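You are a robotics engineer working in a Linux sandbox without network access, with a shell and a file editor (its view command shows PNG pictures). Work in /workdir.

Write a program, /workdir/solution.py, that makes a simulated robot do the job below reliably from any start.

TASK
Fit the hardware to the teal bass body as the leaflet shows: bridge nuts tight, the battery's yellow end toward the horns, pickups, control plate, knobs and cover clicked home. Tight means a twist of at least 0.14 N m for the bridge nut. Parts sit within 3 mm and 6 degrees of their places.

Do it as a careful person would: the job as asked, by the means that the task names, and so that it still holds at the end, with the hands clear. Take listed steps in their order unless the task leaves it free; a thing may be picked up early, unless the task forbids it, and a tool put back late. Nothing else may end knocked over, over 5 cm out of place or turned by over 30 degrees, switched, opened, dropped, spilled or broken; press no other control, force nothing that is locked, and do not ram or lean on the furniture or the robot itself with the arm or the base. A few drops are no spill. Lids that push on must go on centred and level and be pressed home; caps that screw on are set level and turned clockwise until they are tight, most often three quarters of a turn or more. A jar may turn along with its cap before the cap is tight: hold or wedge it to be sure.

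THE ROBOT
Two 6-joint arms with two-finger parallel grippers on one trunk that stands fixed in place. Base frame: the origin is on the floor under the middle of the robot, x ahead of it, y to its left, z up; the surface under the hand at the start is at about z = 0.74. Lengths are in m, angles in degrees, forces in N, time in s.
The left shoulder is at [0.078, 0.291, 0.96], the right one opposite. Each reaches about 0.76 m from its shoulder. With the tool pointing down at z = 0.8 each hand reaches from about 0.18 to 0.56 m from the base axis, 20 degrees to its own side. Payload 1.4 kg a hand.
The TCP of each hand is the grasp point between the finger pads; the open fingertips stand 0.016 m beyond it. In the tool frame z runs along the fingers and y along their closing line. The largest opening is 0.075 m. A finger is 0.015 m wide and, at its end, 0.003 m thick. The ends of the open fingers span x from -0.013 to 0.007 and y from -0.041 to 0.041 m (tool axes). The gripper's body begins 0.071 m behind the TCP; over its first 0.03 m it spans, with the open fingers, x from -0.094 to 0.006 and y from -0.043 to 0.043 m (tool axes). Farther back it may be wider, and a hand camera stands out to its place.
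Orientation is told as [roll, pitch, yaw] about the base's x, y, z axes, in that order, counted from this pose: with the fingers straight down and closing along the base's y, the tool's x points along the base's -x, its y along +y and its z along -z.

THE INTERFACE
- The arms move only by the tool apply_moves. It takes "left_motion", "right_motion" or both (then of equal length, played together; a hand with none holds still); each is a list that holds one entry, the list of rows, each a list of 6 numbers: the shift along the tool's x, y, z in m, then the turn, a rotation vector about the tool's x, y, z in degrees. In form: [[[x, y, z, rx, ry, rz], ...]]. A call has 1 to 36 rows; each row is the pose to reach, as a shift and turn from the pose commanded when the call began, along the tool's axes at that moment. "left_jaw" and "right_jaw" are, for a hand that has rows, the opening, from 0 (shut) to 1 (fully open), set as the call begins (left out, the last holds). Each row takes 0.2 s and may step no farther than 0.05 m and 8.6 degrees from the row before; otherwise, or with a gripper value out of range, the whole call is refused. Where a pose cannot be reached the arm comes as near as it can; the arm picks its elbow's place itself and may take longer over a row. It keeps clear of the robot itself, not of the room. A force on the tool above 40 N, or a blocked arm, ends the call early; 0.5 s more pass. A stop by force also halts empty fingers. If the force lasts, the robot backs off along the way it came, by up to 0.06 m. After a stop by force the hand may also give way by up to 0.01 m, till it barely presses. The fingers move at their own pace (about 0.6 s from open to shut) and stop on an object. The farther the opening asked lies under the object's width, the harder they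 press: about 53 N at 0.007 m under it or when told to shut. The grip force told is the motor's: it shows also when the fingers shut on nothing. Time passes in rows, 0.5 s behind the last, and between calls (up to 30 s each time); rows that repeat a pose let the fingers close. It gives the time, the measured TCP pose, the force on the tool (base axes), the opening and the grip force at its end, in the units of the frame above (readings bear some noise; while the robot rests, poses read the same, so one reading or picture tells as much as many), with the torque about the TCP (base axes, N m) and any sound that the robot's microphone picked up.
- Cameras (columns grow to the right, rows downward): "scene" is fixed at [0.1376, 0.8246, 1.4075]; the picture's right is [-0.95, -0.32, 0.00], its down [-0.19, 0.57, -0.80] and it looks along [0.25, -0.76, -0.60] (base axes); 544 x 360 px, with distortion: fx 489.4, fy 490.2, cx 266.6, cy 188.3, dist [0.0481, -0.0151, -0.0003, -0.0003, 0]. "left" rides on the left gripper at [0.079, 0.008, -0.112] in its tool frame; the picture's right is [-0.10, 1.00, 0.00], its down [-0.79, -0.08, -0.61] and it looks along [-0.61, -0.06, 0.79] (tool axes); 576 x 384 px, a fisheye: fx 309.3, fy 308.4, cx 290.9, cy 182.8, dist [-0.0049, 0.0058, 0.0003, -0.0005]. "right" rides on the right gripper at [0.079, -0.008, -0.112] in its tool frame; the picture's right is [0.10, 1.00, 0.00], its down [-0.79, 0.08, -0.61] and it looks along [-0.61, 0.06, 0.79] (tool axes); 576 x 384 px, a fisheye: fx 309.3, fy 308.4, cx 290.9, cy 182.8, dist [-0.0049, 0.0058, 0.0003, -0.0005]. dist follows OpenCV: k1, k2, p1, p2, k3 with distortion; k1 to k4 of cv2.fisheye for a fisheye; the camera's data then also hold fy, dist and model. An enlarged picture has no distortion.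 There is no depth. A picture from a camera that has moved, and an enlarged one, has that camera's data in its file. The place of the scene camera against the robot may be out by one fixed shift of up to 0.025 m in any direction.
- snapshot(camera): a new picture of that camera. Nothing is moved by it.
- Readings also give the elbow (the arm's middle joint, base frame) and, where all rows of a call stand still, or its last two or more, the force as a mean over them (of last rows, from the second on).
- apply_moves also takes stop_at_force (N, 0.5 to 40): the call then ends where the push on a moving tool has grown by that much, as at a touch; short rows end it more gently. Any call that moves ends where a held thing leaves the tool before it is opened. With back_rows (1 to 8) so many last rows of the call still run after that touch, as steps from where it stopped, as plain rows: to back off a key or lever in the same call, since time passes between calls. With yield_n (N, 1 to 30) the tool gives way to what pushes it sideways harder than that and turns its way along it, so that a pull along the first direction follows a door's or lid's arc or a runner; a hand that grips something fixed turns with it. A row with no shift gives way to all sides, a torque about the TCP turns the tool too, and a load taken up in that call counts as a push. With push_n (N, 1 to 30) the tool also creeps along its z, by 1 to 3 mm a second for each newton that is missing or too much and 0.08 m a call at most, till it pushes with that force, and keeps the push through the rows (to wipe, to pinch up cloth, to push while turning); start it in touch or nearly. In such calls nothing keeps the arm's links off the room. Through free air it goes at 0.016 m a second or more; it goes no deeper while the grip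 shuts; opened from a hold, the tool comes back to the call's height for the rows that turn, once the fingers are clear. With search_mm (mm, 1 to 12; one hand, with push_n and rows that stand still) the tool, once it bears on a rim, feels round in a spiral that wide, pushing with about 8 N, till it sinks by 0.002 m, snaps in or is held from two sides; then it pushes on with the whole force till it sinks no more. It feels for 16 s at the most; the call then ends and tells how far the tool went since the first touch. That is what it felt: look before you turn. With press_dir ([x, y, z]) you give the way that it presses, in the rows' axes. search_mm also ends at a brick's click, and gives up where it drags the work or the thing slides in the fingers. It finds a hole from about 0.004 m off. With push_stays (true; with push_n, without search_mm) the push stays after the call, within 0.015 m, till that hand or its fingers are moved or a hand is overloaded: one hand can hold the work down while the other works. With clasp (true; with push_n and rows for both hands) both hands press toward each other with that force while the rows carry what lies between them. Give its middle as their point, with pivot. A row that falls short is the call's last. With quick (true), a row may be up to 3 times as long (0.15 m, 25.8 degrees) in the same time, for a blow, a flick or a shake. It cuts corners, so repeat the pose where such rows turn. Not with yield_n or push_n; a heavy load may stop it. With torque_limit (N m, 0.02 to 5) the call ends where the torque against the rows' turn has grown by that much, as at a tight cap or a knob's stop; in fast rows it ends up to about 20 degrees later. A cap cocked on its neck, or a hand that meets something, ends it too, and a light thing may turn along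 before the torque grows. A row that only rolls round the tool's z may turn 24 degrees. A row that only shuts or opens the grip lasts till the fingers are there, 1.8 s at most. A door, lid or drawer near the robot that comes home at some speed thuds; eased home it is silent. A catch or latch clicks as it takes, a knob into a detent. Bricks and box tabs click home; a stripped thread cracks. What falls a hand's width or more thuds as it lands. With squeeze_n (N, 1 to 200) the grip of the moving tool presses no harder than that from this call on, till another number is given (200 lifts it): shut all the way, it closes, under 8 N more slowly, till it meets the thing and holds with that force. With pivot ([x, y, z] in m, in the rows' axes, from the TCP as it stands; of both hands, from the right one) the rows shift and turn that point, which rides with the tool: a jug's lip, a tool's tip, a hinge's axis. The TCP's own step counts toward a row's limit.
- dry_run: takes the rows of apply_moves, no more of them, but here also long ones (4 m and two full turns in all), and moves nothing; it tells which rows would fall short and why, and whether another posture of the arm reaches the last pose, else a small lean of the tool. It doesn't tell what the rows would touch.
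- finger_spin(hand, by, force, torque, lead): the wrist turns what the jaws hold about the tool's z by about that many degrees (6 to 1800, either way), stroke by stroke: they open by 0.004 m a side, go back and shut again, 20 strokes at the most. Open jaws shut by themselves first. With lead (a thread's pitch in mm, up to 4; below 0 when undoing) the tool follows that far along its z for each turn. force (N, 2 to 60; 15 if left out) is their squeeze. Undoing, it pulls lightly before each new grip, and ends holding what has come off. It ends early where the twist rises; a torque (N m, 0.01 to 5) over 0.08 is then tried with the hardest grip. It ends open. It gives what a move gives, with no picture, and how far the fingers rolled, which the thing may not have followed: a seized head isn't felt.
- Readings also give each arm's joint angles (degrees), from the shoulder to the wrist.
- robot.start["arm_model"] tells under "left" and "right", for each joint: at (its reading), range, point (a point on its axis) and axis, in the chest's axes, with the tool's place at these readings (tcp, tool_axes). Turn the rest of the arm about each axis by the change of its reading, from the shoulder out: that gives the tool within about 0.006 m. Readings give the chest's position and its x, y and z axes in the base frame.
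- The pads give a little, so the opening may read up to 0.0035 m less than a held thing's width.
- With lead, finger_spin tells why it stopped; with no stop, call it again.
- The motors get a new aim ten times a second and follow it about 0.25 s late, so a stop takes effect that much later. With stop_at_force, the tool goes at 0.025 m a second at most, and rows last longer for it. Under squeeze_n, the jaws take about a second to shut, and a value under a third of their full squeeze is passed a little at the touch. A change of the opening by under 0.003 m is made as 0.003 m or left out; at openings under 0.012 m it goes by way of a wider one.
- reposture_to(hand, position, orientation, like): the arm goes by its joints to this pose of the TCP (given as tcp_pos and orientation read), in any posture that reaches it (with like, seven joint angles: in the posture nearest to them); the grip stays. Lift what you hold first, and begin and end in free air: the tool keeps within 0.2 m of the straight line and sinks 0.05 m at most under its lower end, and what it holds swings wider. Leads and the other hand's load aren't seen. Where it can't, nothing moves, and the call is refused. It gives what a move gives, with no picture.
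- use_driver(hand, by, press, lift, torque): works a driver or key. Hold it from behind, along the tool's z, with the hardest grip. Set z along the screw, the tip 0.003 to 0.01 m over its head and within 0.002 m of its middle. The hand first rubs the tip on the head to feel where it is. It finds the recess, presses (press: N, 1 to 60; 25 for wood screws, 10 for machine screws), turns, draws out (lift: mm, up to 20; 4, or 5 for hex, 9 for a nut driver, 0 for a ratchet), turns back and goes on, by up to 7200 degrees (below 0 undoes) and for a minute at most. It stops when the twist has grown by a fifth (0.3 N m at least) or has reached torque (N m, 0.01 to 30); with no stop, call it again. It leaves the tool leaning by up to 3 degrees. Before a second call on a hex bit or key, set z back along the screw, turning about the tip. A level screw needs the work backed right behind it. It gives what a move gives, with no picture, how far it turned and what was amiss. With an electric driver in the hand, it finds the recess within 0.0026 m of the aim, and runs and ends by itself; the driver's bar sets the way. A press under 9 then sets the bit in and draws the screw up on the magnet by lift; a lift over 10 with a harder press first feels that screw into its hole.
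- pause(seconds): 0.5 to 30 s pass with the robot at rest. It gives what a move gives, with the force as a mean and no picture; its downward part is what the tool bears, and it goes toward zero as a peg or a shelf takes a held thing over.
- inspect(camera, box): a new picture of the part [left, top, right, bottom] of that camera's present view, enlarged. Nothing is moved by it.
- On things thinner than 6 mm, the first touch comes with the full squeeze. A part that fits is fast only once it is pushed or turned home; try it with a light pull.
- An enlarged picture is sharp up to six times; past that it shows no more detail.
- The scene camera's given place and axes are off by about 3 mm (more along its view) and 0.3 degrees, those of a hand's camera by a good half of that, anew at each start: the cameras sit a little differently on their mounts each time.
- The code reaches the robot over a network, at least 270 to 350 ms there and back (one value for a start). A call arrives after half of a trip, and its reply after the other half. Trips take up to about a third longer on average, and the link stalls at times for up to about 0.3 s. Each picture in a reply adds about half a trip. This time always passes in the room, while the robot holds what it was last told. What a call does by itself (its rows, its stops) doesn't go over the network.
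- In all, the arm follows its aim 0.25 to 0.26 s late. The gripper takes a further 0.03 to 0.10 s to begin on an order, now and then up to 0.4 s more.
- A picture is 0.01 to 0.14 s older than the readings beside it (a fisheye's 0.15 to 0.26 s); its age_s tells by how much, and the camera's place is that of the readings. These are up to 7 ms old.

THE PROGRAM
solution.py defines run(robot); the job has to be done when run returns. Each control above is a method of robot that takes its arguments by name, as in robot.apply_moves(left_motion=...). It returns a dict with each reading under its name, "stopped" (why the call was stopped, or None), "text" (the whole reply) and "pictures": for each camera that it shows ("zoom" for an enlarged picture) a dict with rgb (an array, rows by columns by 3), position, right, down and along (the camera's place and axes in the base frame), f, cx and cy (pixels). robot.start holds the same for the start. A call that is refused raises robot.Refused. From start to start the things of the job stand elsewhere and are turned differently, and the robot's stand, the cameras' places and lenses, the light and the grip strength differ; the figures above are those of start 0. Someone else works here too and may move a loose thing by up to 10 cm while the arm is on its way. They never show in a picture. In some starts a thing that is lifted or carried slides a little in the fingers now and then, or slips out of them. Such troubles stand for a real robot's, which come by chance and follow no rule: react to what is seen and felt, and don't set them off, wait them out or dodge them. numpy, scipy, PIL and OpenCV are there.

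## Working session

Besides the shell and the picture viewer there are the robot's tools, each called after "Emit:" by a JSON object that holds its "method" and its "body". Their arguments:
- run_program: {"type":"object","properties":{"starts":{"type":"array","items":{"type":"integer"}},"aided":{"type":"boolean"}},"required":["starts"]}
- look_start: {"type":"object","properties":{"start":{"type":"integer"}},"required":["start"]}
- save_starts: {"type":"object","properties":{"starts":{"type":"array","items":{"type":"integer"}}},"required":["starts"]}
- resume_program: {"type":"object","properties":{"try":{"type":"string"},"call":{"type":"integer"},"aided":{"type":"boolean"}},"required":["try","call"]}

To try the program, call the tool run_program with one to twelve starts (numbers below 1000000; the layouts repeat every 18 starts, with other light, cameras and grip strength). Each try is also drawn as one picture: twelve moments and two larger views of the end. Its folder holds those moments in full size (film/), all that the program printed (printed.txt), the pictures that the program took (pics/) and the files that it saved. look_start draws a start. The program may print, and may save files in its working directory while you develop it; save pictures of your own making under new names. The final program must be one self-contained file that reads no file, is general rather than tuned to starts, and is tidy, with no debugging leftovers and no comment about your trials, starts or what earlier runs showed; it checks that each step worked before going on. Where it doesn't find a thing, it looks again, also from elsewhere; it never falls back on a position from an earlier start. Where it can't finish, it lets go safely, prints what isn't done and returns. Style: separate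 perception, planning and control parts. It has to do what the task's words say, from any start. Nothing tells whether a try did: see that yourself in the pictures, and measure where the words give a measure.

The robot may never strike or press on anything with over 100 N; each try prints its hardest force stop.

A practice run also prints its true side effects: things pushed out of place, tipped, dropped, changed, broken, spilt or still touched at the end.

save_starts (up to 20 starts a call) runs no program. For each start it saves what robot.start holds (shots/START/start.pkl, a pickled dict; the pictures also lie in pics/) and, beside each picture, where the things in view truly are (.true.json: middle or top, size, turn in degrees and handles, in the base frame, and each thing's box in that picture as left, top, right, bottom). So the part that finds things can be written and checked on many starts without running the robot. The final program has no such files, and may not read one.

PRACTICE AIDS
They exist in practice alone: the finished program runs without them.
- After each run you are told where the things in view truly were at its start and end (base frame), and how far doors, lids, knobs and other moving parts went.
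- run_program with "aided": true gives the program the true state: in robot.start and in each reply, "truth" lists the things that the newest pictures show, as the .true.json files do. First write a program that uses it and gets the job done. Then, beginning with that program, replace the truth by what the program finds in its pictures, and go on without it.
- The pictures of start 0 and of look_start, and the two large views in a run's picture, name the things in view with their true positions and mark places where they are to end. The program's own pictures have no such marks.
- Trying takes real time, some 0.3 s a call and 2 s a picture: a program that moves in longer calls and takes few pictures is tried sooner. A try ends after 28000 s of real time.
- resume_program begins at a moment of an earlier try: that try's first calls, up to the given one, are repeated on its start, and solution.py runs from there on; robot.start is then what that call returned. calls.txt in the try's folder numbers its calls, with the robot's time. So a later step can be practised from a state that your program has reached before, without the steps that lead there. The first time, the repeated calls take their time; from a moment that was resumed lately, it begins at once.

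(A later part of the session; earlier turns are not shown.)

```bash
cd /workdir && cat src/60_terrain.py src/64_grasps.py
```

```text
# ======================================================================================
# Planning: room for the arm
# ======================================================================================

class Terrain:
    """The height of what stands in each cell of the workplace, and tool poses that fared ill."""

    GRID = Grid(0.002)

    def __init__(self, heights, shunned=()):
        self.heights, self.shunned, self.cache = heights, shunned, {}

    @classmethod
    def flat(cls, height):
        return cls(np.full(cls.GRID.shape, height, np.float32))

    @classmethod
    def around(cls, mat, body):
        """The table, the mat, the leaflet, the robot's platform and the bare body."""
        ground = cls.flat(TABLE_TOP).plus([(MAT, mat), (LEAFLET, mat), (SURROUNDINGS, mat),
                                           (PLATFORM, np.eye(4))])
        along = unit(np.gradient(BODY_OUTLINE, axis=0))
        outline = BODY_OUTLINE + BODY_FILLET * along[:, ::-1] * [1, -1]
        for points, depth in [(outline, 0)] + [(c, 0.01) for c in CAVITIES + [NECK_POCKET]]:
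            cls.GRID.fill(ground.heights, apply(body, layers(points, 0) * MM), body[2, 3] - depth)
        return ground.plus([(BODY, body)])

    def plus(self, placed):
        """This terrain with some shapes standing in it."""
        heights, grid = self.heights.copy(), self.GRID
        for shape, pose in placed:
            for solid in shape.solids:
                corners, pad = apply(pose, solid.corners), solid.radius + grid.cell
                (x0, y0), (x1, y1) = (grid.index(p) for p in (corners.min(0) - pad,
                                                              corners.max(0) + pad))
                places = grid.place(np.stack(np.mgrid[x0:x1 + 1, y0:y1 + 1], -1))
                planes = solid.planes @ inverse(pose)
                rise = np.where(np.abs(planes[:, 2]) < 1e-6, 1e-6, planes[:, 2])
                spare = 0.4 * grid.cell * np.linalg.norm(planes[:, :2], axis=1)
                levels = (spare - planes[:, 3] - places @ planes[:, :2].T) / rise
                top = np.where(rise > 0, levels, np.inf).min(-1)
                inside = top >= np.where(rise < 0, levels, -np.inf).max(-1)
                patch = heights[x0:x1 + 1, y0:y1 + 1]
                patch[inside] = np.maximum(patch, top)[inside]
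        return Terrain(heights, self.shunned)

    def height(self, points, radius=0.0):
        """The greatest height within that radius of each point."""
        cells = round(radius / self.GRID.cell)
        if cells not in self.cache:
            pool = 1 if cells < 5 else 2 if cells < 12 else 4
            heights = cv2.dilate(self.heights, np.ones((pool, pool), np.uint8), anchor=(0, 0))
            disc = cv2.getStructuringElement(cv2.MORPH_ELLIPSE, (2 * (cells // pool) + 1,) * 2)
            self.cache[cells] = Grid(pool * self.GRID.cell), cv2.dilate(heights[::pool, ::pool], disc)
        grid, heights = self.cache[cells]
        return heights[grid.index(points)]

    def clears(self, points, radius, rise=None):
        """Whether all points of each set keep that far from the terrain, sideways and upward."""
        return (points[..., 2] - self.height(points, radius)
                > (radius if rise is None else rise)).all(-1)

    def hides(self, eyes, points, margin=0.0):
        """Whether the terrain stands in the way from an eye to a point."""
        share = np.linspace(0.17, 0.95, 22)[:, None] ** 2
        way = points[..., None, :] + (eyes - points)[..., None, :] * share
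        return (way[..., 2] < self.height(way) + margin - 0.002).any(-1)

    def level_room(self, height):
        """For each cell, how far the ground around it stays level at that height."""
        even = (np.abs(self.heights - height) < 0.001).astype(np.uint8)
        return cv2.distanceTransform(even, cv2.DIST_L2, 5) * self.GRID.cell


ROBOT_ITSELF = Terrain.flat(0).plus([(PLATFORM, np.eye(4))])


def dotted(corners, spacing):
    """Points along a line through these corners (mm)."""
    return MM * np.vstack([np.linspace(a, b, 2 + int(np.linalg.norm(np.subtract(b, a)) / spacing))
                           for a, b in zip(corners, corners[1:])])


FINGER_END = np.vstack([dotted([(7, top, -10), (7, tip, 16), (-7, tip, 16), (-25, top, -10)], 4)
                        for tip, top in ((0, 0), (2.4, 6.8))]
                       + [dotted([(0, 3, 12), (-9, 6.8, -10)], 5)])
FINGER_ROOT = np.vstack([dotted([(7, y2, -60), (7, y1, -27), (7, y0, -12), (-27, y0, -12),
                                 (-41, y1, -27), (-70, y2, -41), (-95, y2, -44)], 9)
                         for y0, y1, y2 in ((0, 1, 3), (7, 13.5, 24))])
HAND_BLOCK = np.vstack([dotted([(7, 45, z), (7, -45, z), (-95, -45, z), (-95, 45, z), (7, 45, z)],
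                               14) for z in (-60, -82)])
CAMERA_STALK = dotted([(85, 0, -121), (0, 0, -125)], 20)
HAND_MOTOR = dotted([(-44, 0, -105), (-44, 0, -180)], 25)


def finger_points(tools, points, opening):
    half = np.asarray(opening, float).reshape(-1, 1, 1) / 2 * tools[:, None, :3, 1]
    return np.concatenate([apply(tools, points) + half,
                           apply(tools, points * [1, -1, 1]) - half], 1)


def hand_fits(terrain, tools, opening, margin=0.0):
    """Whether the hand is clear at each of these poses; the fingertips may come very near."""
    opening = np.broadcast_to(opening, len(tools))
    fits = np.ones(len(tools), bool)
    for points, on_finger, radius, rise in (
            (CAMERA_STALK, False, 0.02, 0.02), (HAND_MOTOR, False, 0.038, 0.035),
            (FINGER_END, True, 0.002, 0.0012), (FINGER_ROOT, True, 0.006, 0.004),
            (HAND_BLOCK, False, 0.008, 0.006)):
        placed = (finger_points(tools[fits], points, opening[fits]) if on_finger
                  else apply(tools[fits], points))
        fits[fits] = terrain.clears(placed, radius + margin, rise + margin)
    return fits


def arm_fits(terrain, arm, q, opening, margin=0.0, load=None):
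    """Whether the arm can stand at each of these true angles, clear of everything."""
    fits = arm.slack(q) > 2
    elbow, wrist, palm, tools = arm.links(q[fits])
    share = np.linspace(0, 1, 6)[:, None]
    fore = wrist[:, None, :3, 3] * (1 - share) + elbow[:, None, :3, 3] * share
    motor = apply(palm, np.array([(-0.065, 0, 0), (-0.03, 0, 0), (0, 0, -0.035)]))
    free = terrain.clears(np.concatenate([fore, motor], 1), 0.038 + margin)
    upper = elbow[:, None, :3, 3] * share + arm.base * (1 - share)
    outliers = apply(tools, np.array([CAMERA_STALK[0], (0, 0, 0), (-0.09, 0, -0.06)]))
    free &= np.linalg.norm(upper[:, :, None] - outliers[:, None], axis=-1).min((1, 2)) > 0.08
    if load is not None:
        free &= terrain.clears(apply(tools, load), 0.004 + margin, margin)
    free[free] = hand_fits(terrain, tools[free], np.broadcast_to(opening, len(q))[fits][free],
                           margin)
    fits[fits] = free
    return fits


def can_press(arm, tools, points, force=27):
    """Whether the robot would let its arm aim far enough beyond each pose to press that hard."""
    return arm_fits(ROBOT_ITSELF, arm, arm.pressing(tools, points, force), 0.03)


def between(first, last, step=2.0):
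    return np.linspace(first, last, 2 + int(np.abs(last - first).max() / step))


def plan_route(terrain, arm, start, goal, opening, load=None, margin=0.012):
    """Angles by which the arm passes from start to goal; near either end it may come closer."""
    ends = arm.forward(np.array([start, goal]))

    def free(first, last):
        q = between(first, last, 1.5)
        away = np.min([np.abs(q - end).max(1) for end in (start, goal)], 0)
        return (arm_fits(terrain, arm, q[away > 8], opening, margin, load).all()
                and arm_fits(terrain, arm, q[(away > 2) & (away <= 8)], opening, 0, load).all())

    if free(start, goal):
        return [start, goal]
    rng = np.random.default_rng(0)
    stops = []
    for end, q in zip(ends, (start, goal)):
        inward = unit((arm.base - end[:3, 3]) * [1, 1, 0])
        moves = np.array([up * Z + back * inward for up in (0.03, 0.06, 0.1, 0.15)
                          for back in (0, 0.05, -0.05)])
        moves = np.vstack([moves, -np.outer((0.04, 0.08), end[:3, 2])])
        raised = arm.solve(shift(moves) @ end)
        stops.append([q] + [r for r in raised[arm_fits(terrain, arm, raised, opening, margin, load)]
                            if free(q, r)])
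    ways = [[start, a, b, goal] for a in stops[0] for b in stops[1]]
    for spread in (0, 15, 30):
        if spread:
            ways = [[start, a, (a + b) / 2 + rng.normal([0, -10, 0, 0, 0, 0], spread), b, goal]
                    for a, b in ([ends[rng.integers(len(ends))] for ends in stops]
                                 for _ in range(120))]
        for way in sorted(ways, key=lambda way: np.linalg.norm(np.diff(way, axis=0), axis=1).sum()):
            if all(free(a, b) for a, b in zip(way[1:-2], way[2:-1])):
                return way
    return None


def travel(first, last):
    return np.abs((last - first) * [1, 1, 1, 0.7, 0.7, 0.4]).max(-1) / 100


def sight_options(terrain, arm, lens, targets, distances, margin, rng, count=2500):
    """Random postures that aim the hand's camera at the targets, and what each shows of them.

    The lens is a view of the open hand's camera, placed in the tool's frame.
    """
    aims = targets[rng.integers(len(targets), size=(3, count))].mean(0)
    lean = turn(Z, rng.uniform(0, 360, count)) @ turn(X, 50 * np.sqrt(rng.random(count)))
    aside = turn(Y, rng.normal(0, 8, count)) @ turn(X, rng.uniform(-20, -6, count))
    cameras = (shift(aims) @ lean @ shift(0, 0, rng.uniform(*distances, count)) @ DOWN
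               @ turn(Z, rng.uniform(0, 360, count)) @ aside)
    q = arm.solve(cameras @ inverse(lens.pose))
    keep = (arm.slack(q) > 6) & arm_fits(terrain, arm, q, OPEN, margin)
    q, cameras = q[keep][:400], cameras[keep][:400]
    pixels = lens.project(apply(lens.pose @ inverse(cameras), targets))
    shown = ((pixels > 12) & (pixels < lens.size - 12)).all(-1)
    column, row = np.clip(pixels, 0, lens.size - 1).astype(int).transpose(2, 0, 1)
    eyes = cameras[:, None, :3, 3]
    shown &= lens.clear()[row, column] & ~terrain.hides(eyes, targets[None])
    return q, shown, eyes - targets


# ======================================================================================
# Planning: grasps, and the way of a part to its seat
# ======================================================================================

PAD = MM * np.array([(x, 0, z) for z in np.arange(14, -11, -1.3)
                     for x in np.arange(6.5, -6.9 - 0.715 * (15 - z), -1.3)])
HOVER, WIDE, NARROW, RELEASE = 0.035, 0.011, 0.006, 0.005


@dataclass
class Grasps:
    """Poses of the tool in a part's frame, the widths that they hold and how poorly."""
    tool: np.ndarray
    width: np.ndarray
    cost: np.ndarray


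@cache
def grasps_of(kind):
    rows = []
    for line, width, points in kind.grips:
        asides = (0, -4, 4) if kind.size < 0.04 else (0,)
        for side, point, bite, aside in product((1, -1), points, (0.5, 3.5, 7, 12), asides):
            start = np.roll(line, 1)
            tools = (frame(np.cross(side * line, start), side * line, start, np.array(point) * MM)
                     @ turn(Y, np.arange(0, 360, 7.5)) @ shift(aside * MM, 0, bite * MM - TIP))
            touch = kind.shape.depth(finger_points(tools, PAD, (width - 1.4) * MM)) > 0
            touch = touch.reshape(len(tools), 2, -1)
            count = touch.sum(2)
            middle = touch @ PAD / np.maximum(count, 1)[..., None]
            spread = np.sqrt((touch * ((PAD - middle[:, :, None]) ** 2).sum(-1)).sum(2)
                             / np.maximum(count, 1)).min(1)
            weight = apply(inverse(tools), kind.middle[None])[:, 0]
            lever = np.linalg.norm((weight - middle.mean(1))[:, ::2], axis=1)
            hand = np.concatenate([apply(tools, HAND_BLOCK)] + [
                finger_points(tools, np.vstack([FINGER_END, FINGER_ROOT]), (width + more) * MM)
                for more in (1, 9)], 1)
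            clear = kind.shape.depth(hand).max(1) < -0.3 * MM
            depth = TIP - np.where(touch, PAD[:, 2], TIP).min(2).max(1)
            cost = ((2.5 * MM + 0.08 * lever) / np.maximum(spread, 1e-5)
                    + 4 * MM / np.maximum(depth, 1e-5))
            for k in np.flatnonzero(clear & (count.min(1) >= 8) & (cost < 3.5)):
                rows.append((tools[k], width * MM, cost[k]))
    return Grasps(*(np.array(column) for column in zip(*rows)))


def upward(tools):
    """The steepest direction along which the fingers can come and go without sweeping sideways."""
    line = tools[..., :3, 1]
    return unit(Z - line * line[..., 2:])


def hovering(tools, height=HOVER):
    return shift(upward(tools) * height) @ tools


def stance_costs(terrain, arm, tools, opening):
    """How awkward it is to come down to each pose; infinite if it can't be done.

    Without an arm, only the hand is judged.
    """
    shape, opening = tools.shape[:-2], np.broadcast_to(opening, tools.shape[:-2]).ravel()
    tools = tools.reshape(-1, 4, 4)
    costs = (angle(tools[:, :3, 2], -Z) / 55) ** 2 + 3 * np.abs(tools[:, 2, 1])
    fits = (np.abs(tools[:, 2, 1]) < 0.55) & (tools[:, 2, 2] < 0.1)
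    for height, margin in ((0, 0), (HOVER, 0.004)):
        poses, keep = hovering(tools[fits], height), np.flatnonzero(fits)
        if arm is None:
            fits[keep] = hand_fits(terrain, poses, opening[keep], margin)
        else:
            q = arm.solve(poses)
            costs[keep] += 2 / np.maximum(arm.slack(q), 1)
            fits[keep] = arm_fits(terrain, arm, q, opening[keep], margin) & (arm.slack(q) > 3)
    costs[fits] += 0.8 * ~hand_fits(terrain, tools[fits], opening[fits], 0.002)
    for pose in terrain.shunned:
        near = np.linalg.norm((tools - pose)[:, :3, 3], axis=1) < 0.03
        costs += 3 * near * np.exp(-2 * ((tools - pose)[:, :3, :3] ** 2).sum((1, 2)))
    return np.where(fits, costs, np.inf).reshape(shape)


def approach(terrain, arm, tool, opening):
    """The angles at the lowest pose over this one from which the hand can safely come down."""
    q = arm.solve(np.array([hovering(tool, HOVER + more) for more in (0, 0.015, 0.03, 0.045)]))
    return q[np.argmax(arm_fits(terrain, arm, q, opening, 0.008))]


def cheapest(costs, tools):
    """The least cost along the first axis, and the tool's pose that goes with it."""
    best, index = costs.argmin(0), np.arange(costs.shape[1])
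    return costs[best, index], tools[best, index]


def best_stances(terrain, arm, kind, pose, spare):
    """For each grasp of a part in this pose or a twin of it, the least cost and the tool's pose."""
    grasps = grasps_of(kind)
    tools = pose @ kind.twins[:, None] @ grasps.tool
    return cheapest(stance_costs(terrain, arm, tools, grasps.width + spare), tools)


class Rest:
    """A part lying on one of its faces on open ground at the origin, and each grasp's costs there.

    It can be set down somewhat tipped about the closing line, as long as it falls onto that face.
    """

    def __init__(self, kind, up):
        grasps, hull = grasps_of(kind), kind.shape.hull - kind.middle
        self.pose = lay_down(kind, swing(up, Z), np.zeros(3))
        ground = Terrain.flat(0)
        self.take_cost, self.take = best_stances(ground, None, kind, self.pose, WIDE)

        def heights(attitudes):
            return -(attitudes[..., 2, :3] @ hull.T).min(-1)

        tips = np.arange(1, 46.0)
        rising = np.diff(heights(turn(np.array([X, -X, Y, -Y])[:, None], tips) @ self.pose)) > 0
        self.unsteadiness = 0.0 if kind.round else 12 / (1 + np.cumprod(rising, 1).sum(1).min())
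        tools = self.pose @ kind.twins[:, None] @ grasps.tool
        poses = self.pose @ kind.twins[(10 * np.abs(tools[..., 2, 1]) + tools[..., 2, 2]).argmin(0)]
        lines, costs, tools = (poses @ grasps.tool)[:, :3, 1], [], []
        for tip in (0, -4, 4, -8, 8, -15, 15):
            far, farther = (heights(turn(lines, share * tip) @ poses) for share in (2, 2.2))
            tipped = spin(turn(lines, tip) @ poses)
            tools.append(shift(0, 0, heights(tipped)) @ tipped @ shift(-kind.middle) @ grasps.tool)
            cost = stance_costs(ground, None, tools[-1], grasps.width + WIDE) + abs(tip) / 10
            costs.append(np.where(farther >= far, cost + self.unsteadiness, np.inf))
        self.put_cost, self.put = cheapest(np.array(costs), np.array(tools))


@cache
def rests_of(kind):
    return [Rest(kind, up) for up in kind.faces]


def free_spots(terrain, count=10):
    """Level places on the mat and on the body, spread out and with much room about them."""
    spots, points = [], Terrain.GRID.points(0)[::3, ::3]
    for height, number in ((MAT_TOP, count - 4), (BODY_TOP, 4)):
        room = terrain.level_room(height)[::3, ::3]
        away = np.linalg.norm((points - [0.38, 0, 0]) * [1, 0.4, 0], axis=2)
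        worth = np.where(room > 0.018, np.minimum(room, 0.06) - 0.15 * away, -np.inf)
        for _ in range(number):
            if np.isfinite(worth.max()):
                best = points[np.unravel_index(worth.argmax(), worth.shape)]
                worth[np.linalg.norm(points - best, axis=2) < 0.06] = -np.inf
                spots.append(best + height * Z)
    return np.array(spots).reshape(-1, 3)


def resting_places(terrain, kind, pose, spots):
    """Frames at these spots in which the part, posed so, lies well supported and clear of all."""
    places = (shift(spots)[:, None] @ turns(24)).reshape(-1, 4, 4)
    skin = apply(pose, np.vstack([kind.shape.hull, kind.shape.skin]))
    floor = places[:, 2, 3, None]
    feet = apply(places, skin[skin[:, 2] < 0.001] * 1.1 + 0.003 * unit(skin[skin[:, 2] < 0.001]))
    return places[(terrain.height(apply(places, skin), 0.01) < floor + 0.001).all(1)
                  & (terrain.height(feet) > floor - 0.001).all(1)]


@dataclass
class Carry:
    """Take a part with the tool at one pose and bring it to another, where it then lies so.

    The risk is that of the taking. A rough carry only pinches the part, whatever its faces.
    """
    cost: float
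    risk: float
    hand: str
    grasp: np.ndarray
    width: float
    opening: float
    pick: np.ndarray
    place: np.ndarray
    rest: np.ndarray = None
    rough: bool = False


def flattened(kind, pose):
    """The rotation that would put a part onto the face that it is nearest to lying on."""
    ups = (pose @ kind.twins)[:, :3, :3] @ np.transpose(kind.faces)
    return swing(max(np.swapaxes(ups, 1, 2).reshape(-1, 3), key=lambda up: up[2]), Z)


def pick_stances(terrain, arm, part):
    """For each grasp of a part as it lies: the least cost, the tool's pose and the opening."""
    grasps = grasps_of(part.kind)
    openings = np.minimum(grasps.width + [[WIDE], [NARROW]], OPEN)
    costs, tools = map(np.array, zip(*(
        best_stances(terrain, arm, part.kind, part.pose, opening - grasps.width)
        for opening in openings)))
    costs = costs + grasps.cost + [[0], [1]]
    return *cheapest(costs, tools), cheapest(costs, openings)[1]


def seat_stances(terrain, arm, kind, seat):
    """For each grasp, the cost of putting the part into its seat, and the tool's pose when home."""
    raised = shift(0, 0, kind.let_go * MM)
    costs, tools = best_stances(terrain, arm, kind, raised @ seat, RELEASE)
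    tools, fits = inverse(raised) @ tools, np.isfinite(costs)
    costs[fits] += 0.4 * ~hand_fits(terrain, tools[fits], grasps_of(kind).width[fits] + RELEASE)
    if kind.clicks:
        points = np.tile(apply(seat, kind.middle), (fits.sum(), 1))
        costs[fits] += 0.4 * ~can_press(arm, tools[fits], points)
    slant = angle(apply(tools, CAMERA_STALK[:1])[:, 0] - seat[:3, 3], Z)
    return 1.5 * costs + (np.maximum(slant - 42, 0) / 10) ** 2, tools


def plan_carry(terrain, arms, part, seat, extra=3.0, choice=24):
    """The first carry on the part's best way to its seat; each further one costs so much extra.

    Where no grasp serves both ends, the part is set down in between, to be taken anew.
    """
    kind, grasps, hands = part.kind, grasps_of(part.kind), list(arms)
    seat_cost, seat_tool = map(np.array, zip(*(seat_stances(terrain, arms[hand], kind, seat)
                                               for hand in hands)))
    pick_cost, pick_tool, opening = map(np.array, zip(*(
        pick_stances(terrain, arms[hand], part) for hand in hands)))

    def carry(cost, h, g, place, rest=None):
        return Carry(cost, pick_cost[h, g], hands[h], grasps.tool[g], grasps.width[g],
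                     opening[h, g], pick_tool[h, g], place, rest)

    def shortlist(costs):
        order = np.argsort(costs, axis=1)[:, :choice]
        return [(h, row[np.isfinite(costs[h, row])]) for h, row in enumerate(order)]

    if not np.isfinite(pick_cost.min() + seat_cost.min()):
        return None
    h, g = np.unravel_index((pick_cost + seat_cost).argmin(), pick_cost.shape)
    best = carry((pick_cost + seat_cost)[h, g], h, g, seat_tool[h, g])
    if best.cost <= pick_cost.min() + seat_cost.min() + extra + 1:
        return best

    rests, onward = rests_of(kind), seat_cost
    for _ in range(3):
        for rest in rests:
            remaining = (rest.take_cost + grasps.cost + onward).min() + extra
            onward = np.minimum(onward, rest.put_cost + remaining + 1)
    spots = free_spots(terrain)
    for rest in rests:
        places = resting_places(terrain, kind, rest.pose, spots)
        second = np.full(len(places), np.inf)
        for h, gs in shortlist(rest.take_cost + grasps.cost + onward):
            costs = stance_costs(terrain, arms[hands[h]], places[:, None] @ rest.take[gs],
                                 grasps.width[gs] + WIDE) + grasps.cost[gs] + onward[h, gs]
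            second = np.minimum(second, costs.min(1, initial=np.inf) + extra)
        places, second = places[np.isfinite(second)], second[np.isfinite(second)]
        for h, gs in shortlist(pick_cost + rest.put_cost):
            tools = places[:, None] @ rest.put[gs]
            bare = (angle(rest.put[gs, :3, 2], -Z) / 55) ** 2
            costs = (stance_costs(terrain, arms[hands[h]], tools, grasps.width[gs] + WIDE)
                     + pick_cost[h, gs] + rest.put_cost[gs] - bare + second[:, None])
            if costs.size and costs.min() < best.cost:
                n, k = np.unravel_index(costs.argmin(), costs.shape)
                best = carry(costs[n, k], h, gs[k], tools[n, k], places[n] @ rest.pose)
    return best if np.isfinite(best.cost) else None


def leaning_tools(pitches, rolls=(0,)):
    """Orientations of the tool all round the vertical, pitched and rolled by these angles."""
    leans = turns(24)[:, None, None] @ turn(X, rolls)[:, None] @ turn(Y, pitches) @ DOWN
    return leans.reshape(-1, 4, 4)


def pinches(part):
    """Poses of the tool in which the pads close on a part about its middle, whatever its faces."""
    shape, rows = part.kind.shape, []
    points = apply(part.pose, np.vstack([shape.point, shape.skin]))
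    leans = shift(part.centre) @ leaning_tools(np.arange(-60, 61, 10), (0, -15, 15, -30, 30))
    local = apply(inverse(leans), points).astype(np.float32)
    for aside, bite in product((0, -0.004, 0.004), (-0.006, -0.002, 0.002, 0.006)):
        x, y, z = np.moveaxis(local - np.float32([aside, 0, bite - TIP]), -1, 0)
        inside = np.minimum(np.minimum(0.015 - z, 0.007 - x), 0.81 * (x + 0.0176 - 0.715 * z))
        sides = [[np.where(inside > rim, side * y, -1).max(1) for side in (1, -1)]
                 for rim in (0, -0.0025, 0.0025)]
        width, loose, tight = np.sum(sides, 1)
        touches = [(inside > 0) & (side * y > far[:, None] - 0.0012)
                   for side, far in zip((1, -1), sides[0])]
        one, other = (np.stack([(touch * x).sum(1), (touch * z).sum(1)], -1)
                      / np.maximum(touch.sum(1), 1)[:, None] for touch in touches)
        skew = np.linalg.norm(one - other, axis=1) / np.maximum(width, MM)
        lever = np.linalg.norm((one + other) / 2 + [aside, bite - TIP], axis=1)
        cost = (loose - tight) / 0.003 + (skew / 0.35) ** 2 + lever / 0.008
        tools = leans @ shift(aside, (sides[0][0] - sides[0][1]) / 2, bite - TIP)
        good = (width > 0.008) & (width < OPEN - 0.008) & (cost < 5)
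        rows.append((tools[good], width[good] + MM, cost[good]))
    return Grasps(*(np.concatenate(column) for column in zip(*rows)))


def plan_pinch(terrain, arms, part):
    """A rough carry that sets a part which lies awkwardly down in the open, as it lay."""
    kind, found, options = part.kind, pinches(part), []
    around = terrain.plus([(kind.shape, part.pose)])
    for (hand, arm), spare in product(arms.items(), (0.007, 0.012, 0.02)):
        openings = np.minimum(found.width + spare, OPEN)
        risks = stance_costs(around, arm, found.tool, openings) + found.cost + 0.008 / spare + 1
        options += [(risks[k], hand, k, openings[k]) for k in np.argsort(risks)[:8]
                    if np.isfinite(risks[k])]
    lying = lay_down(kind, flattened(kind, part.pose) @ spin(part.pose), np.zeros(3))
    places = resting_places(terrain, kind, lying, free_spots(terrain))
    foot = shift(*-part.centre[:2], -part.hull[:, 2].min())
    for (risk, hand, k, opening), drop in product(sorted(options), (0.001, 0.005, 0.01)):
        tools = places @ shift(0, 0, drop) @ foot @ found.tool[k]
        costs = stance_costs(terrain, arms[hand], tools, min(found.width[k] + WIDE, OPEN))
        if np.isfinite(costs).any():
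            n = costs.argmin()
            return Carry(risk + costs[n], risk, hand, inverse(part.pose) @ found.tool[k],
                         found.width[k], opening, found.tool[k], tools[n], places[n] @ lying, True)
    return None
```

```bash
cd /workdir && cat src/70_control.py src/76_bench.py
```

```text
# ======================================================================================
# Control: one arm with its hand and camera
# ======================================================================================

class Link:
    """The robot, its latest readings and the snaps that it has heard."""

    def __init__(self, robot):
        self.robot, self.readings, self.snaps = robot, robot.start, 0

    def call(self, control, **arguments):
        try:
            reply = getattr(self.robot, control)(**arguments)
        except self.robot.Refused as refusal:
            raise Trouble(f"{control} was refused: {refusal}") from None
        if "left_tcp_pos" in reply:
            self.readings = reply
        self.snaps += any(line.startswith("heard") and ("snap" in line or "click" in line)
                          for line in reply["text"].splitlines())
        return reply


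class Arm:
    """Moves are given as true poses or angles. The soft joints trail their command by a lead."""

    PLAY = np.array([0.18, 0.42, 0.12, 0.2, 0.28, 0.18])

    def __init__(self, link, hand):
        self.link, self.hand = link, hand
        self.kinematics = Kinematics(link.robot.start, hand)
        self.mount, self.white = np.eye(4), np.ones(3)
        self.lead = np.zeros(6)
        self.load = self.lens = None
        self.first = link.robot.start["pictures"][hand]
        self.set_mount(np.eye(4))

    def reading(self, name):
        return np.array(self.link.readings[f"{self.hand}_{name}"], float)

    @property
    def read(self):
        pose = shift(self.reading("tcp_pos"))
        pose[:3, :3] = Rotation.from_euler("xyz", self.reading("orientation"), True).as_matrix()
        return pose @ DOWN

    @property
    def joints(self):
        q, told = self.kinematics.ideal.solve(self.read), np.delete(self.reading("joint angles"), 2)
        return q if np.abs(q - told).max() < 1 else told

    @property
    def angles(self):
        q = self.joints
        return q + self.kinematics.error(q)

    @property
    def tool(self):
        return self.kinematics.forward(self.angles)

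    @property
    def opening(self):
        return float(self.reading("width"))

    def set_mount(self, mount):
        """Take over how the camera truly sits, against the place that is told for it."""
        start, self.link.readings = self.link.readings, self.link.robot.start
        self.mount = mount
        self.lens = self.view(self.first)
        self.lens.pose = self.lens.local
        self.link.readings = start

    def view(self, picture):
        view = View(picture)
        view.hand, view.read, view.white = self.hand, self.read, self.white
        view.local = self.mount @ inverse(view.read) @ view.pose
        view.pose = self.tool @ view.local
        view.blockers = [(shape, inverse(view.local) @ pose)
                         for shape, pose in hand_solids(self.opening)]
        return view

    def snapshot(self):
        return self.view(self.link.call("snapshot", camera=self.hand)["pictures"][self.hand])

    def enlarge(self, points, border=0.0):
        """An enlarged picture of these points and so much around them."""
        tool = self.tool
        local = apply(inverse(tool), points)
        pixels = self.lens.project(local)
        low, high, size = pixels.min(0), pixels.max(0), self.lens.size
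        half = 0.55 * (high - low).max() + border * self.lens.scale(local.mean(0))
        half = int(np.clip(half, size[0] / 12, size[1] / 2 - 2))
        x, y = np.clip((low + high) / 2, half, size - half - 1).astype(int).tolist()
        reply = self.link.call("inspect", camera=self.hand,
                               box=[x - half, y - half, x + half, y + half])
        return self.view(reply["pictures"]["zoom"])

    def send(self, rows, rehearse=False, **options):
        motion = {f"{self.hand}_motion": [np.round(rows, 6).tolist()]}
        if rehearse and "fall short" in self.link.call("dry_run", **motion)["text"]:
            raise Trouble(f"the {self.hand} arm would fall short")
        return self.link.call("apply_moves", **motion, **options)

    def set_jaw(self, opening, rows=2, squeeze=200):
        jaw = {f"{self.hand}_jaw": float(np.clip(opening / OPEN, 0, 1))}
        self.send(np.zeros((rows, 6)), squeeze_n=squeeze, **jaw)

    def commands(self, way):
        """Joint commands for a sequence of true angles, each leading by the joints' friction."""
        reads = np.vstack([self.joints, self.kinematics.reading(np.asarray(way))])
        if not np.isfinite(reads).all():
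            raise Trouble("a pose is out of reach")
        leads = [np.clip(self.lead, -self.PLAY, self.PLAY)]
        for step in np.diff(reads, axis=0):
            edge = np.sign(step) * self.PLAY
            leads.append(edge + (leads[-1] - edge) * np.exp(-np.abs(step) / 0.2))
        return np.vstack([reads[0] + self.lead, (reads + leads)[1:]])

    def follow(self, way, stride=0.04, sweep=7.5, settle=2, bearing=False, **options):
        """Pass through a close sequence of true angles, in rows of at most that size.

        Unless the tool is bearing on something, what it falls short is put down to the arm's sag,
        and a stop is trouble.
        """
        commands, forward = self.commands(way), self.kinematics.ideal.forward
        poses = forward(commands)
        cost = [max(d / stride, a / sweep, 1e-9) for d, a in map(gap, poses, poses[1:])]
        run = np.r_[0, np.cumsum(cost)]
        marks = np.linspace(0, run[-1], 1 + int(np.ceil(run[-1])))[1:]
        origin, poses = poses[0], list(forward(np.stack(
            [np.interp(marks, run, column) for column in commands.T], -1)))
        while True:
            count = next((k for k, pose in enumerate(poses)
                          if k >= 36 - settle or gap(origin, pose)[1] > 150), len(poses))
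            rows = [twist(inverse(origin) @ pose) for pose in poses[:count]]
            origin, poses = poses[count - 1], poses[count:]
            reply = self.send(rows + rows[-1:] * (0 if poses else settle), **options)
            if reply["stopped"] or not poses:
                break
        self.lead = (commands[-1] - self.joints) * (not reply["stopped"])
        if not bearing or "out of reach" in reply["text"]:
            self.lead = np.clip(self.lead, -self.PLAY, self.PLAY)
        if reply["stopped"] and not bearing:
            raise Trouble(f"the {self.hand} arm was stopped: {reply['stopped']}")
        return reply

    def glide(self, *targets, stride=0.015, **options):
        """Move the tool straight from one of these poses to the next."""
        poses = []
        for start, target in zip((self.tool,) + targets, targets):
            move = twist(inverse(start) @ target)
            count = 2 + int(max(np.linalg.norm(move[:3]) / 0.01, np.linalg.norm(move[3:]) / 3))
            poses += [start @ untwist(share * move) for share in np.linspace(0, 1, count)[1:]]
        return self.follow(self.kinematics.solve(np.array(poses)), stride, **options)

    def settle_at(self, target, within=0.0007, tries=5):
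        """Correct the pose until the readings tell that the tool is there."""
        for count in range(tries):
            tool = self.tool
            miss = (target - tool)[:3, 3] * [1, 1, 0.5]
            if np.linalg.norm(miss) < within and gap(tool, target)[1] < 0.8:
                break
            share = 1.0 if count == 0 else 0.8
            self.glide(tool @ untwist(share * twist(inverse(tool) @ target)))

    def bear_down(self, tool, point, force):
        """Keep this pose and press straight down at a point, by leading each soft joint."""
        return self.follow(self.kinematics.pressing(tool[None], point[None], force), 0.008, 2.5, 3,
                           bearing=True, rehearse=force > 5)

    def relax(self):
        """Stop pressing, and stay where the tool is."""
        self.glide(self.tool, stride=0.012, bearing=True)

    def rise(self, height):
        self.glide(hovering(self.tool, height))

    def is_clear(self, terrain, margin):
        return arm_fits(terrain, self.kinematics, self.angles[None], self.opening, margin,
                        self.load)[0]

    def back_off(self, terrain, margin=0.015):
        """Draw the hand up until it is so far from the terrain."""
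        for _ in range(4):
            if self.is_clear(terrain, margin):
                break
            tools = [hovering(self.tool, 0.025), self.tool @ shift(0, 0, -0.025)]
            tool = max(tools, key=lambda tool: min(
                self.kinematics.slack(self.kinematics.solve(tool)), 2.5))
            with suppress(Trouble):
                self.glide(tool)

    def go(self, terrain, goal, opening=None, margin=0.012):
        """Travel to these true angles, clear of the terrain."""
        if not np.isfinite(goal).all():
            raise Trouble("a pose is out of reach")
        self.back_off(terrain, 0.006)
        if opening is not None and abs(opening - self.opening) > 0.003:
            self.set_jaw(opening)
        for room in (margin, margin / 3):
            way = plan_route(terrain, self.kinematics, self.angles, goal, self.opening, self.load,
                             room)
            if way:
                self.follow(np.vstack([between(a, b) for a, b in zip(way, way[1:])]))
                return
        raise Trouble(f"no clear way for the {self.hand} arm")


# ======================================================================================
# Control: looking over the workplace
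# ======================================================================================

PARKED = np.array([-50.0, -10, 115, 75, 90, 0])


class Bench:
    """What is known of the workplace, and the moves that find it out."""

    def __init__(self, robot):
        self.link = Link(robot)
        self.arms = {hand: Arm(self.link, hand) for hand in HANDS}
        self.rng = np.random.default_rng(0)
        self.body = self.mat = self.bare = None
        self.loose, self.fitted, self.last_seen, self.shunned = [], [], {}, []
        self.clutter = Terrain.flat(0).heights

    def settle(self, body, mat):
        """Take over the places of the body and the mat; the fitted parts ride with the body."""
        body = level(body, BODY_TOP)
        for part in self.fitted:
            part.pose = body @ inverse(self.body) @ part.pose
        self.body, self.mat = body, level(mat, MAT_TOP)
        self.bare = Terrain.around(self.mat, self.body)

    def terrain(self, without=(), doubted=0.0):
        """All that is known but these parts, the clutter taken as lower by so much."""
        ground = Terrain(np.maximum(self.bare.heights, self.clutter - doubted), self.shunned)
        return ground.plus([(part.kind.shape, part.pose) for part in self.loose + self.fitted
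                            if part not in without])

    def room_for(self, part, doubted):
        """The terrain in which a part is handled; fingers on a saddle pass close by the next."""
        alike = [other for other in self.fitted if other.kind is part.kind is SADDLE]
        return self.terrain([part] + alike, doubted).plus(
            [(SADDLE_CORE, other.pose) for other in alike if other is not part])

    def missing(self, kind, support=0.0):
        return len(kind.seats) - sum(part.kind is kind and part.support > support
                                     for part in self.loose + self.fitted)

    def seated(self, kind, number):
        return next((part for part in self.fitted if part.kind is kind and part.number == number),
                    None)

    def lose(self, part):
        """Note that a part is no longer where it was thought to be."""
        for parts in (self.loose, self.fitted):
            if part in parts:
                parts.remove(part)
        self.last_seen[part.kind] = part.centre

    def loosen(self, part):
        """Note that a part lies loose about where it was thought to be."""
        self.lose(part)
        self.loose.append(Part(part.kind, part.pose, part.support))

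    def use(self, hand, margin=0.012):
        """That arm, with the other one out of its way."""
        for other in self.arms.values():
            if other.hand != hand and np.abs(other.angles - PARKED).max() > 12:
                other.go(self.terrain(), PARKED, margin=margin)
        return self.arms[hand]

    def set_up(self):
        body = level(self.find_body(), BODY_TOP)
        self.settle(body, guess_mat(body))
        self.calibrate()

    def find_body(self):
        """A first place for the body: from where the hands are, or else by looking around."""
        for arm in self.arms.values():
            fit = sight_body([arm.snapshot()], None, 0, 0)
            if fit:
                return fit.pose
        self.bare = Terrain.flat(TABLE_TOP + 0.12).plus([(PLATFORM, np.eye(4))])
        for hand, reach, inward in product(HANDS, (0.25, 0.33), (45, 10)):
            arm = self.use(hand)
            out = turn(Z, -arm.kinematics.side * inward)
            tool = shift(arm.kinematics.base + 0.03 * Z) @ out @ shift(reach, 0, 0) @ DOWN
            arm.go(self.bare, arm.kinematics.solve(tool), OPEN)
            fit = sight_body([arm.snapshot()], None, 0, 0)
            if fit:
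                return fit.pose
        raise Trouble("the bass body is not to be seen")

    def find_body_again(self):
        """Look whether the body still lies where it did."""
        view = self.look_at(self.body[:3, 3], 0.3, distances=(0.27, 0.34)).snapshot()
        fit = sight_body([view], self.body, 6, 2)
        if fit and gap(fit.pose, self.body)[0] > 0.004:
            self.settle(fit.pose, self.mat)

    def measure_mount(self, arm):
        views = []
        for opening in (0.025, OPEN):
            arm.set_jaw(opening, 4)
            view = arm.enlarge(apply(arm.tool, [(0, y, 0) for y in (-0.04, 0.04)]))
            view.pose, view.blockers = view.local, []
            views.append((view, arm.opening))
        arm.set_mount(fit_mount(views) @ arm.mount)

    def sight_from_afar(self, arm, postures):
        """Look at the body from a posture that is unlike the earlier ones."""
        margin = 0.03 if len(postures) > 1 else 0.05
        targets = apply(self.body, BODY.point[::20])
        q, shown, _ = sight_options(self.bare, arm.kinematics, arm.lens, targets, (0.2, 0.34),
                                    margin, self.rng)
        if not len(q):
            raise Trouble("the body is out of the arm's sight")
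        unlike = np.min([np.linalg.norm((q - p) * [0.3, 1, 1, 1, 1, 0.5], axis=1)
                         for p in postures], 0) if postures else 100 - 30 * travel(arm.angles, q)
        arm.go(self.bare, q[np.argmax(unlike * np.minimum(shown.mean(1), 0.75) ** 3)], OPEN, margin)
        if not postures:
            self.measure_mount(arm)
        postures.append(arm.angles)
        view = arm.snapshot()
        return view, sight_body([view], self.body, *((15, 4) if len(postures) < 3 else (4, 1)))

    def calibrate(self, looks=7):
        """Measure both arms' errors against the body, and find the mat."""
        kinematics = {hand: arm.kinematics for hand, arm in self.arms.items()}
        sightings, views = [], []
        for hand in HANDS:
            arm, postures = self.use(hand, 0.04), []
            for _ in range(looks):
                view, fit = self.sight_from_afar(arm, postures)
                if fit:
                    tool = arm.tool
                    sightings.append(Sighting(hand, arm.joints,
                                              inverse(tool) @ fit.pose, fit.information))
                    views.append((view, inverse(fit.pose) @ view.pose))
                    body, misses = calibrate(kinematics, sightings, self.body)
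                    self.settle(body, guess_mat(body))
        for view, against_body in views:
            view.pose = self.body @ against_body
        views = [view for view, _ in views]
        for hand, arm in self.arms.items():
            own = [view for view in views if view.hand == hand]
            arm.white = mat_colour(own, self.body)
            for view in own:
                view.balance(arm.white)
        self.settle(self.body, fit_mat(views, self.body).pose)

    def floor(self, top=MAT_TOP):
        """Points up to that level where a part can lie within an arm's reach."""
        places = np.stack(np.mgrid[-0.21:0.36:0.02, -0.52:0.521:0.02, 0:1], -1).reshape(-1, 3)
        points = apply(self.mat, places)
        points[:, 2] = self.bare.height(points) + 0.008
        reach = [np.linalg.norm((points - arm.kinematics.base)[:, :2], axis=1)
                 for arm in self.arms.values()]
        return points[(self.bare.height(points, 0.006) < top + 0.003) & (np.min(reach, 0) < 0.68)]

    def survey(self, points):
        """Views that show these points from near and from above, as far as that can be."""
        terrain, unseen = self.terrain(doubted=1), np.ones(len(points), bool)
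        high = Terrain(np.maximum(terrain.heights, BODY_TOP))
        for hand in sorted(HANDS, key=lambda hand: -travel(self.arms[hand].angles, PARKED)):
            side = self.arms[hand].kinematics.side
            for _ in range(8):
                todo = np.flatnonzero(unseen & (side * points[:, 1] > -0.03))
                if len(todo) < 3:
                    break
                arm = self.arms[hand]
                q, shown, ray = sight_options(terrain, arm.kinematics, arm.lens, points[todo],
                                              (0.22, 0.32), 0.05, self.rng)
                shown &= (np.linalg.norm(ray, axis=2) < 0.4) & (angle(ray, Z) < 50)
                if not len(q) or shown.sum(1).max() < 3:
                    break
                best = np.argmax(shown.sum(1) * (1 - 0.1 * travel(arm.angles, q)))
                self.use(hand).go(high, q[best], OPEN, 0.004)
                unseen[todo[shown[best]]] = False
                yield arm.snapshot()

    def look_at(self, point, size, earlier=(), axis=Z, distances=(0.19, 0.25)):
        """Bring a camera near a point: away from the earlier views, and facing along the axis."""
        terrain = self.terrain(doubted=0.015)
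        high = Terrain(np.maximum(terrain.heights, BODY_TOP))
        targets = point + np.array(list(product((0, -1, 1), (0, -1, 1), [0]))) * size / 3
        targets[:, 2] = np.clip(terrain.height(targets), point[2] + 0.004, point[2] + 0.05)

        def remoteness(arm):
            parked = np.abs(arm.angles - PARKED).max() < 12
            return np.linalg.norm((point - arm.kinematics.base)[:2]) + 0.08 * parked

        for arm in sorted(self.arms.values(), key=remoteness):
            q, shown, ray = sight_options(terrain, arm.kinematics, arm.lens, targets, distances,
                                          0.035, self.rng)
            if len(q) and shown[:, 0].any():
                ray = unit(ray[:, 0])
                unlike = np.min([angle(ray, view.eye - point) for view in earlier]
                                + [np.full(len(q), 50)], 0)
                worth = (4 * shown.mean(1) + 2 * shown[:, 0] - 0.3 * travel(arm.angles, q)
                         - np.abs(angle(ray, Z) - 28) / 30 + unlike / 25
                         + 2 * np.minimum(np.abs(ray @ axis), 0.5))
                self.use(arm.hand).go(high, q[worth.argmax()], OPEN, 0.004)
                return arm
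        raise Trouble("no camera can look there")

    def grounds(self, view, points):
        """The view spread over the levels on which these points lie."""
        high = points[:, 2] > BODY_TOP
        return ([Ground(view, self.mat, self.body)] if not high.all() else []) + (
            [BodyTop(view, self.body)] if high.any() else [])

    def find_parts(self, points, kinds=LEAFLET_ORDER, support=0.6):
        """Look over these points, and then closely at each patch that may be a missing part."""
        blobs = [blob for view in self.survey(points) for ground in self.grounds(view, points)
                 for blob in ground.blobs(self.loose + self.fitted)]

        def order(blob):
            outside = -within_mat(apply(inverse(self.mat), blob.point)) - blob.length / 2
            return np.ceil(max(outside, 0) / 0.02), blob.point[1] > 0, blob.cut, -blob.length

        seen = []
        for blob in sorted(blobs, key=order):
            known = any(part.covers(blob.point[None], 0.011) for part in self.loose)
            again = any(np.linalg.norm(blob.point - other.point) < 0.012
                        and blob.length < 1.5 * other.length for other in seen)
            wanted = any(kind in kinds and self.missing(kind, support) > 0 for kind in blob.kinds())
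            near = np.linalg.norm(points - blob.point, axis=1).min() < 0.05 + blob.length / 2
            if wanted and near and not (known and blob.length < 0.14 or again):
                seen.append(blob)
                with suppress(Trouble):
                    self.examine(blob)

    def seek(self, kind):
        """A loose part of this kind; a missing one is sought near its last place, then all over."""
        floor = self.floor(BODY_TOP)
        away = np.linalg.norm((floor - self.last_seen.get(kind, np.inf))[:, :2], axis=1)
        for points in (floor[away < 0.13], floor, None):
            parts = [part for part in self.loose if part.kind is kind]
            if parts:
                return min(parts, key=lambda part: (not part.studied, angle(part.pose[:3, 2], Z)))
            if points is not None and len(points):
                self.find_parts(points, [kind], 0.0)
        raise Trouble(f"a {kind.name} is not to be found")

    def examine(self, blob):
        """Note the parts that an enlarged picture shows where this patch was."""
        half = max(blob.length / 2, 0.025) + 0.03
        view = self.look_at(blob.point, blob.length).enlarge(blob.point[None], half)
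        (ground,), tried, found = self.grounds(view, blob.point[None]), [], []
        while True:
            terrain = self.terrain(doubted=1)
            patches = [patch for patch in ground.blobs(self.loose + self.fitted)
                       if np.linalg.norm(patch.point - blob.point) < half - 0.015]
            for patch in patches:
                for kind in patch.kinds():
                    if not any(kind is other and np.linalg.norm(patch.point - point) < 0.006
                               for other, point in tried):
                        tried.append((kind, patch.point))
                        found.append(recognise(kind, [view], patch.point, patch.span(kind), terrain))
            found = [finding for finding in found if finding.credible and not any(
                part.covers(finding.core, 0.0) for part in self.loose + self.fitted)]
            if not found:
                return
            best = max(found, key=lambda finding: finding.evidence)
            found.remove(best)
            self.loose.append(Part(best.kind, grounded(best.kind, best.pose), best.support))
            if self.missing(best.kind) < 0:
                self.loose.remove(min((part for part in self.loose if part.kind is best.kind),
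                                      key=lambda part: part.support))

    def study(self, part):
        """Look at a part from several sides; note how it lies and what stands around it."""
        kind, zooms, wides, terrain = part.kind, [], [], self.terrain([part], 1)
        while len(zooms) < 4:
            arm = self.look_at(part.centre, kind.size, zooms, part.pose[:3, 2])
            zooms.append(arm.enlarge(part.centre[None], kind.size / 2 + 0.022))
            wides.append(arm.snapshot())
            if len(zooms) > 1:
                found = recognise(kind, zooms[-3:], part.centre, 0.01, terrain)
                plain = (gap(flattened(kind, found.pose), np.eye(4))[1] < 4
                         and within_mat(apply(inverse(self.mat), part.hull)).min() > 0.02)
                if found.sureness > 0.5 and (len(zooms) > 2 or found.credible and plain):
                    break
        if not found.credible:
            self.lose(part)
            raise Trouble(f"the {kind.name} is not where it was")
        part.pose, part.studied = grounded(kind, found.pose), True
        for view, pose in zip(wides[-3:], found.poses):
            view.pose = shift(part.centre - apply(pose, kind.middle)) @ view.pose
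        self.map_clutter(part.centre, wides[-3:])

    def map_clutter(self, centre, views, half=0.11):
        grid = Terrain.GRID
        window = tuple(slice(*ends) for ends in zip(grid.index(centre - half),
                                                    grid.index(centre + half)))
        places = grid.points(0)[window]
        heights = carve([Ground(view, self.mat, self.body) for view in views], self.loose, places)
        shaded = self.bare.height(places, 0.03) > MAT_TOP + 0.02
        self.clutter[window] = np.where(shaded, 0, heights)
```

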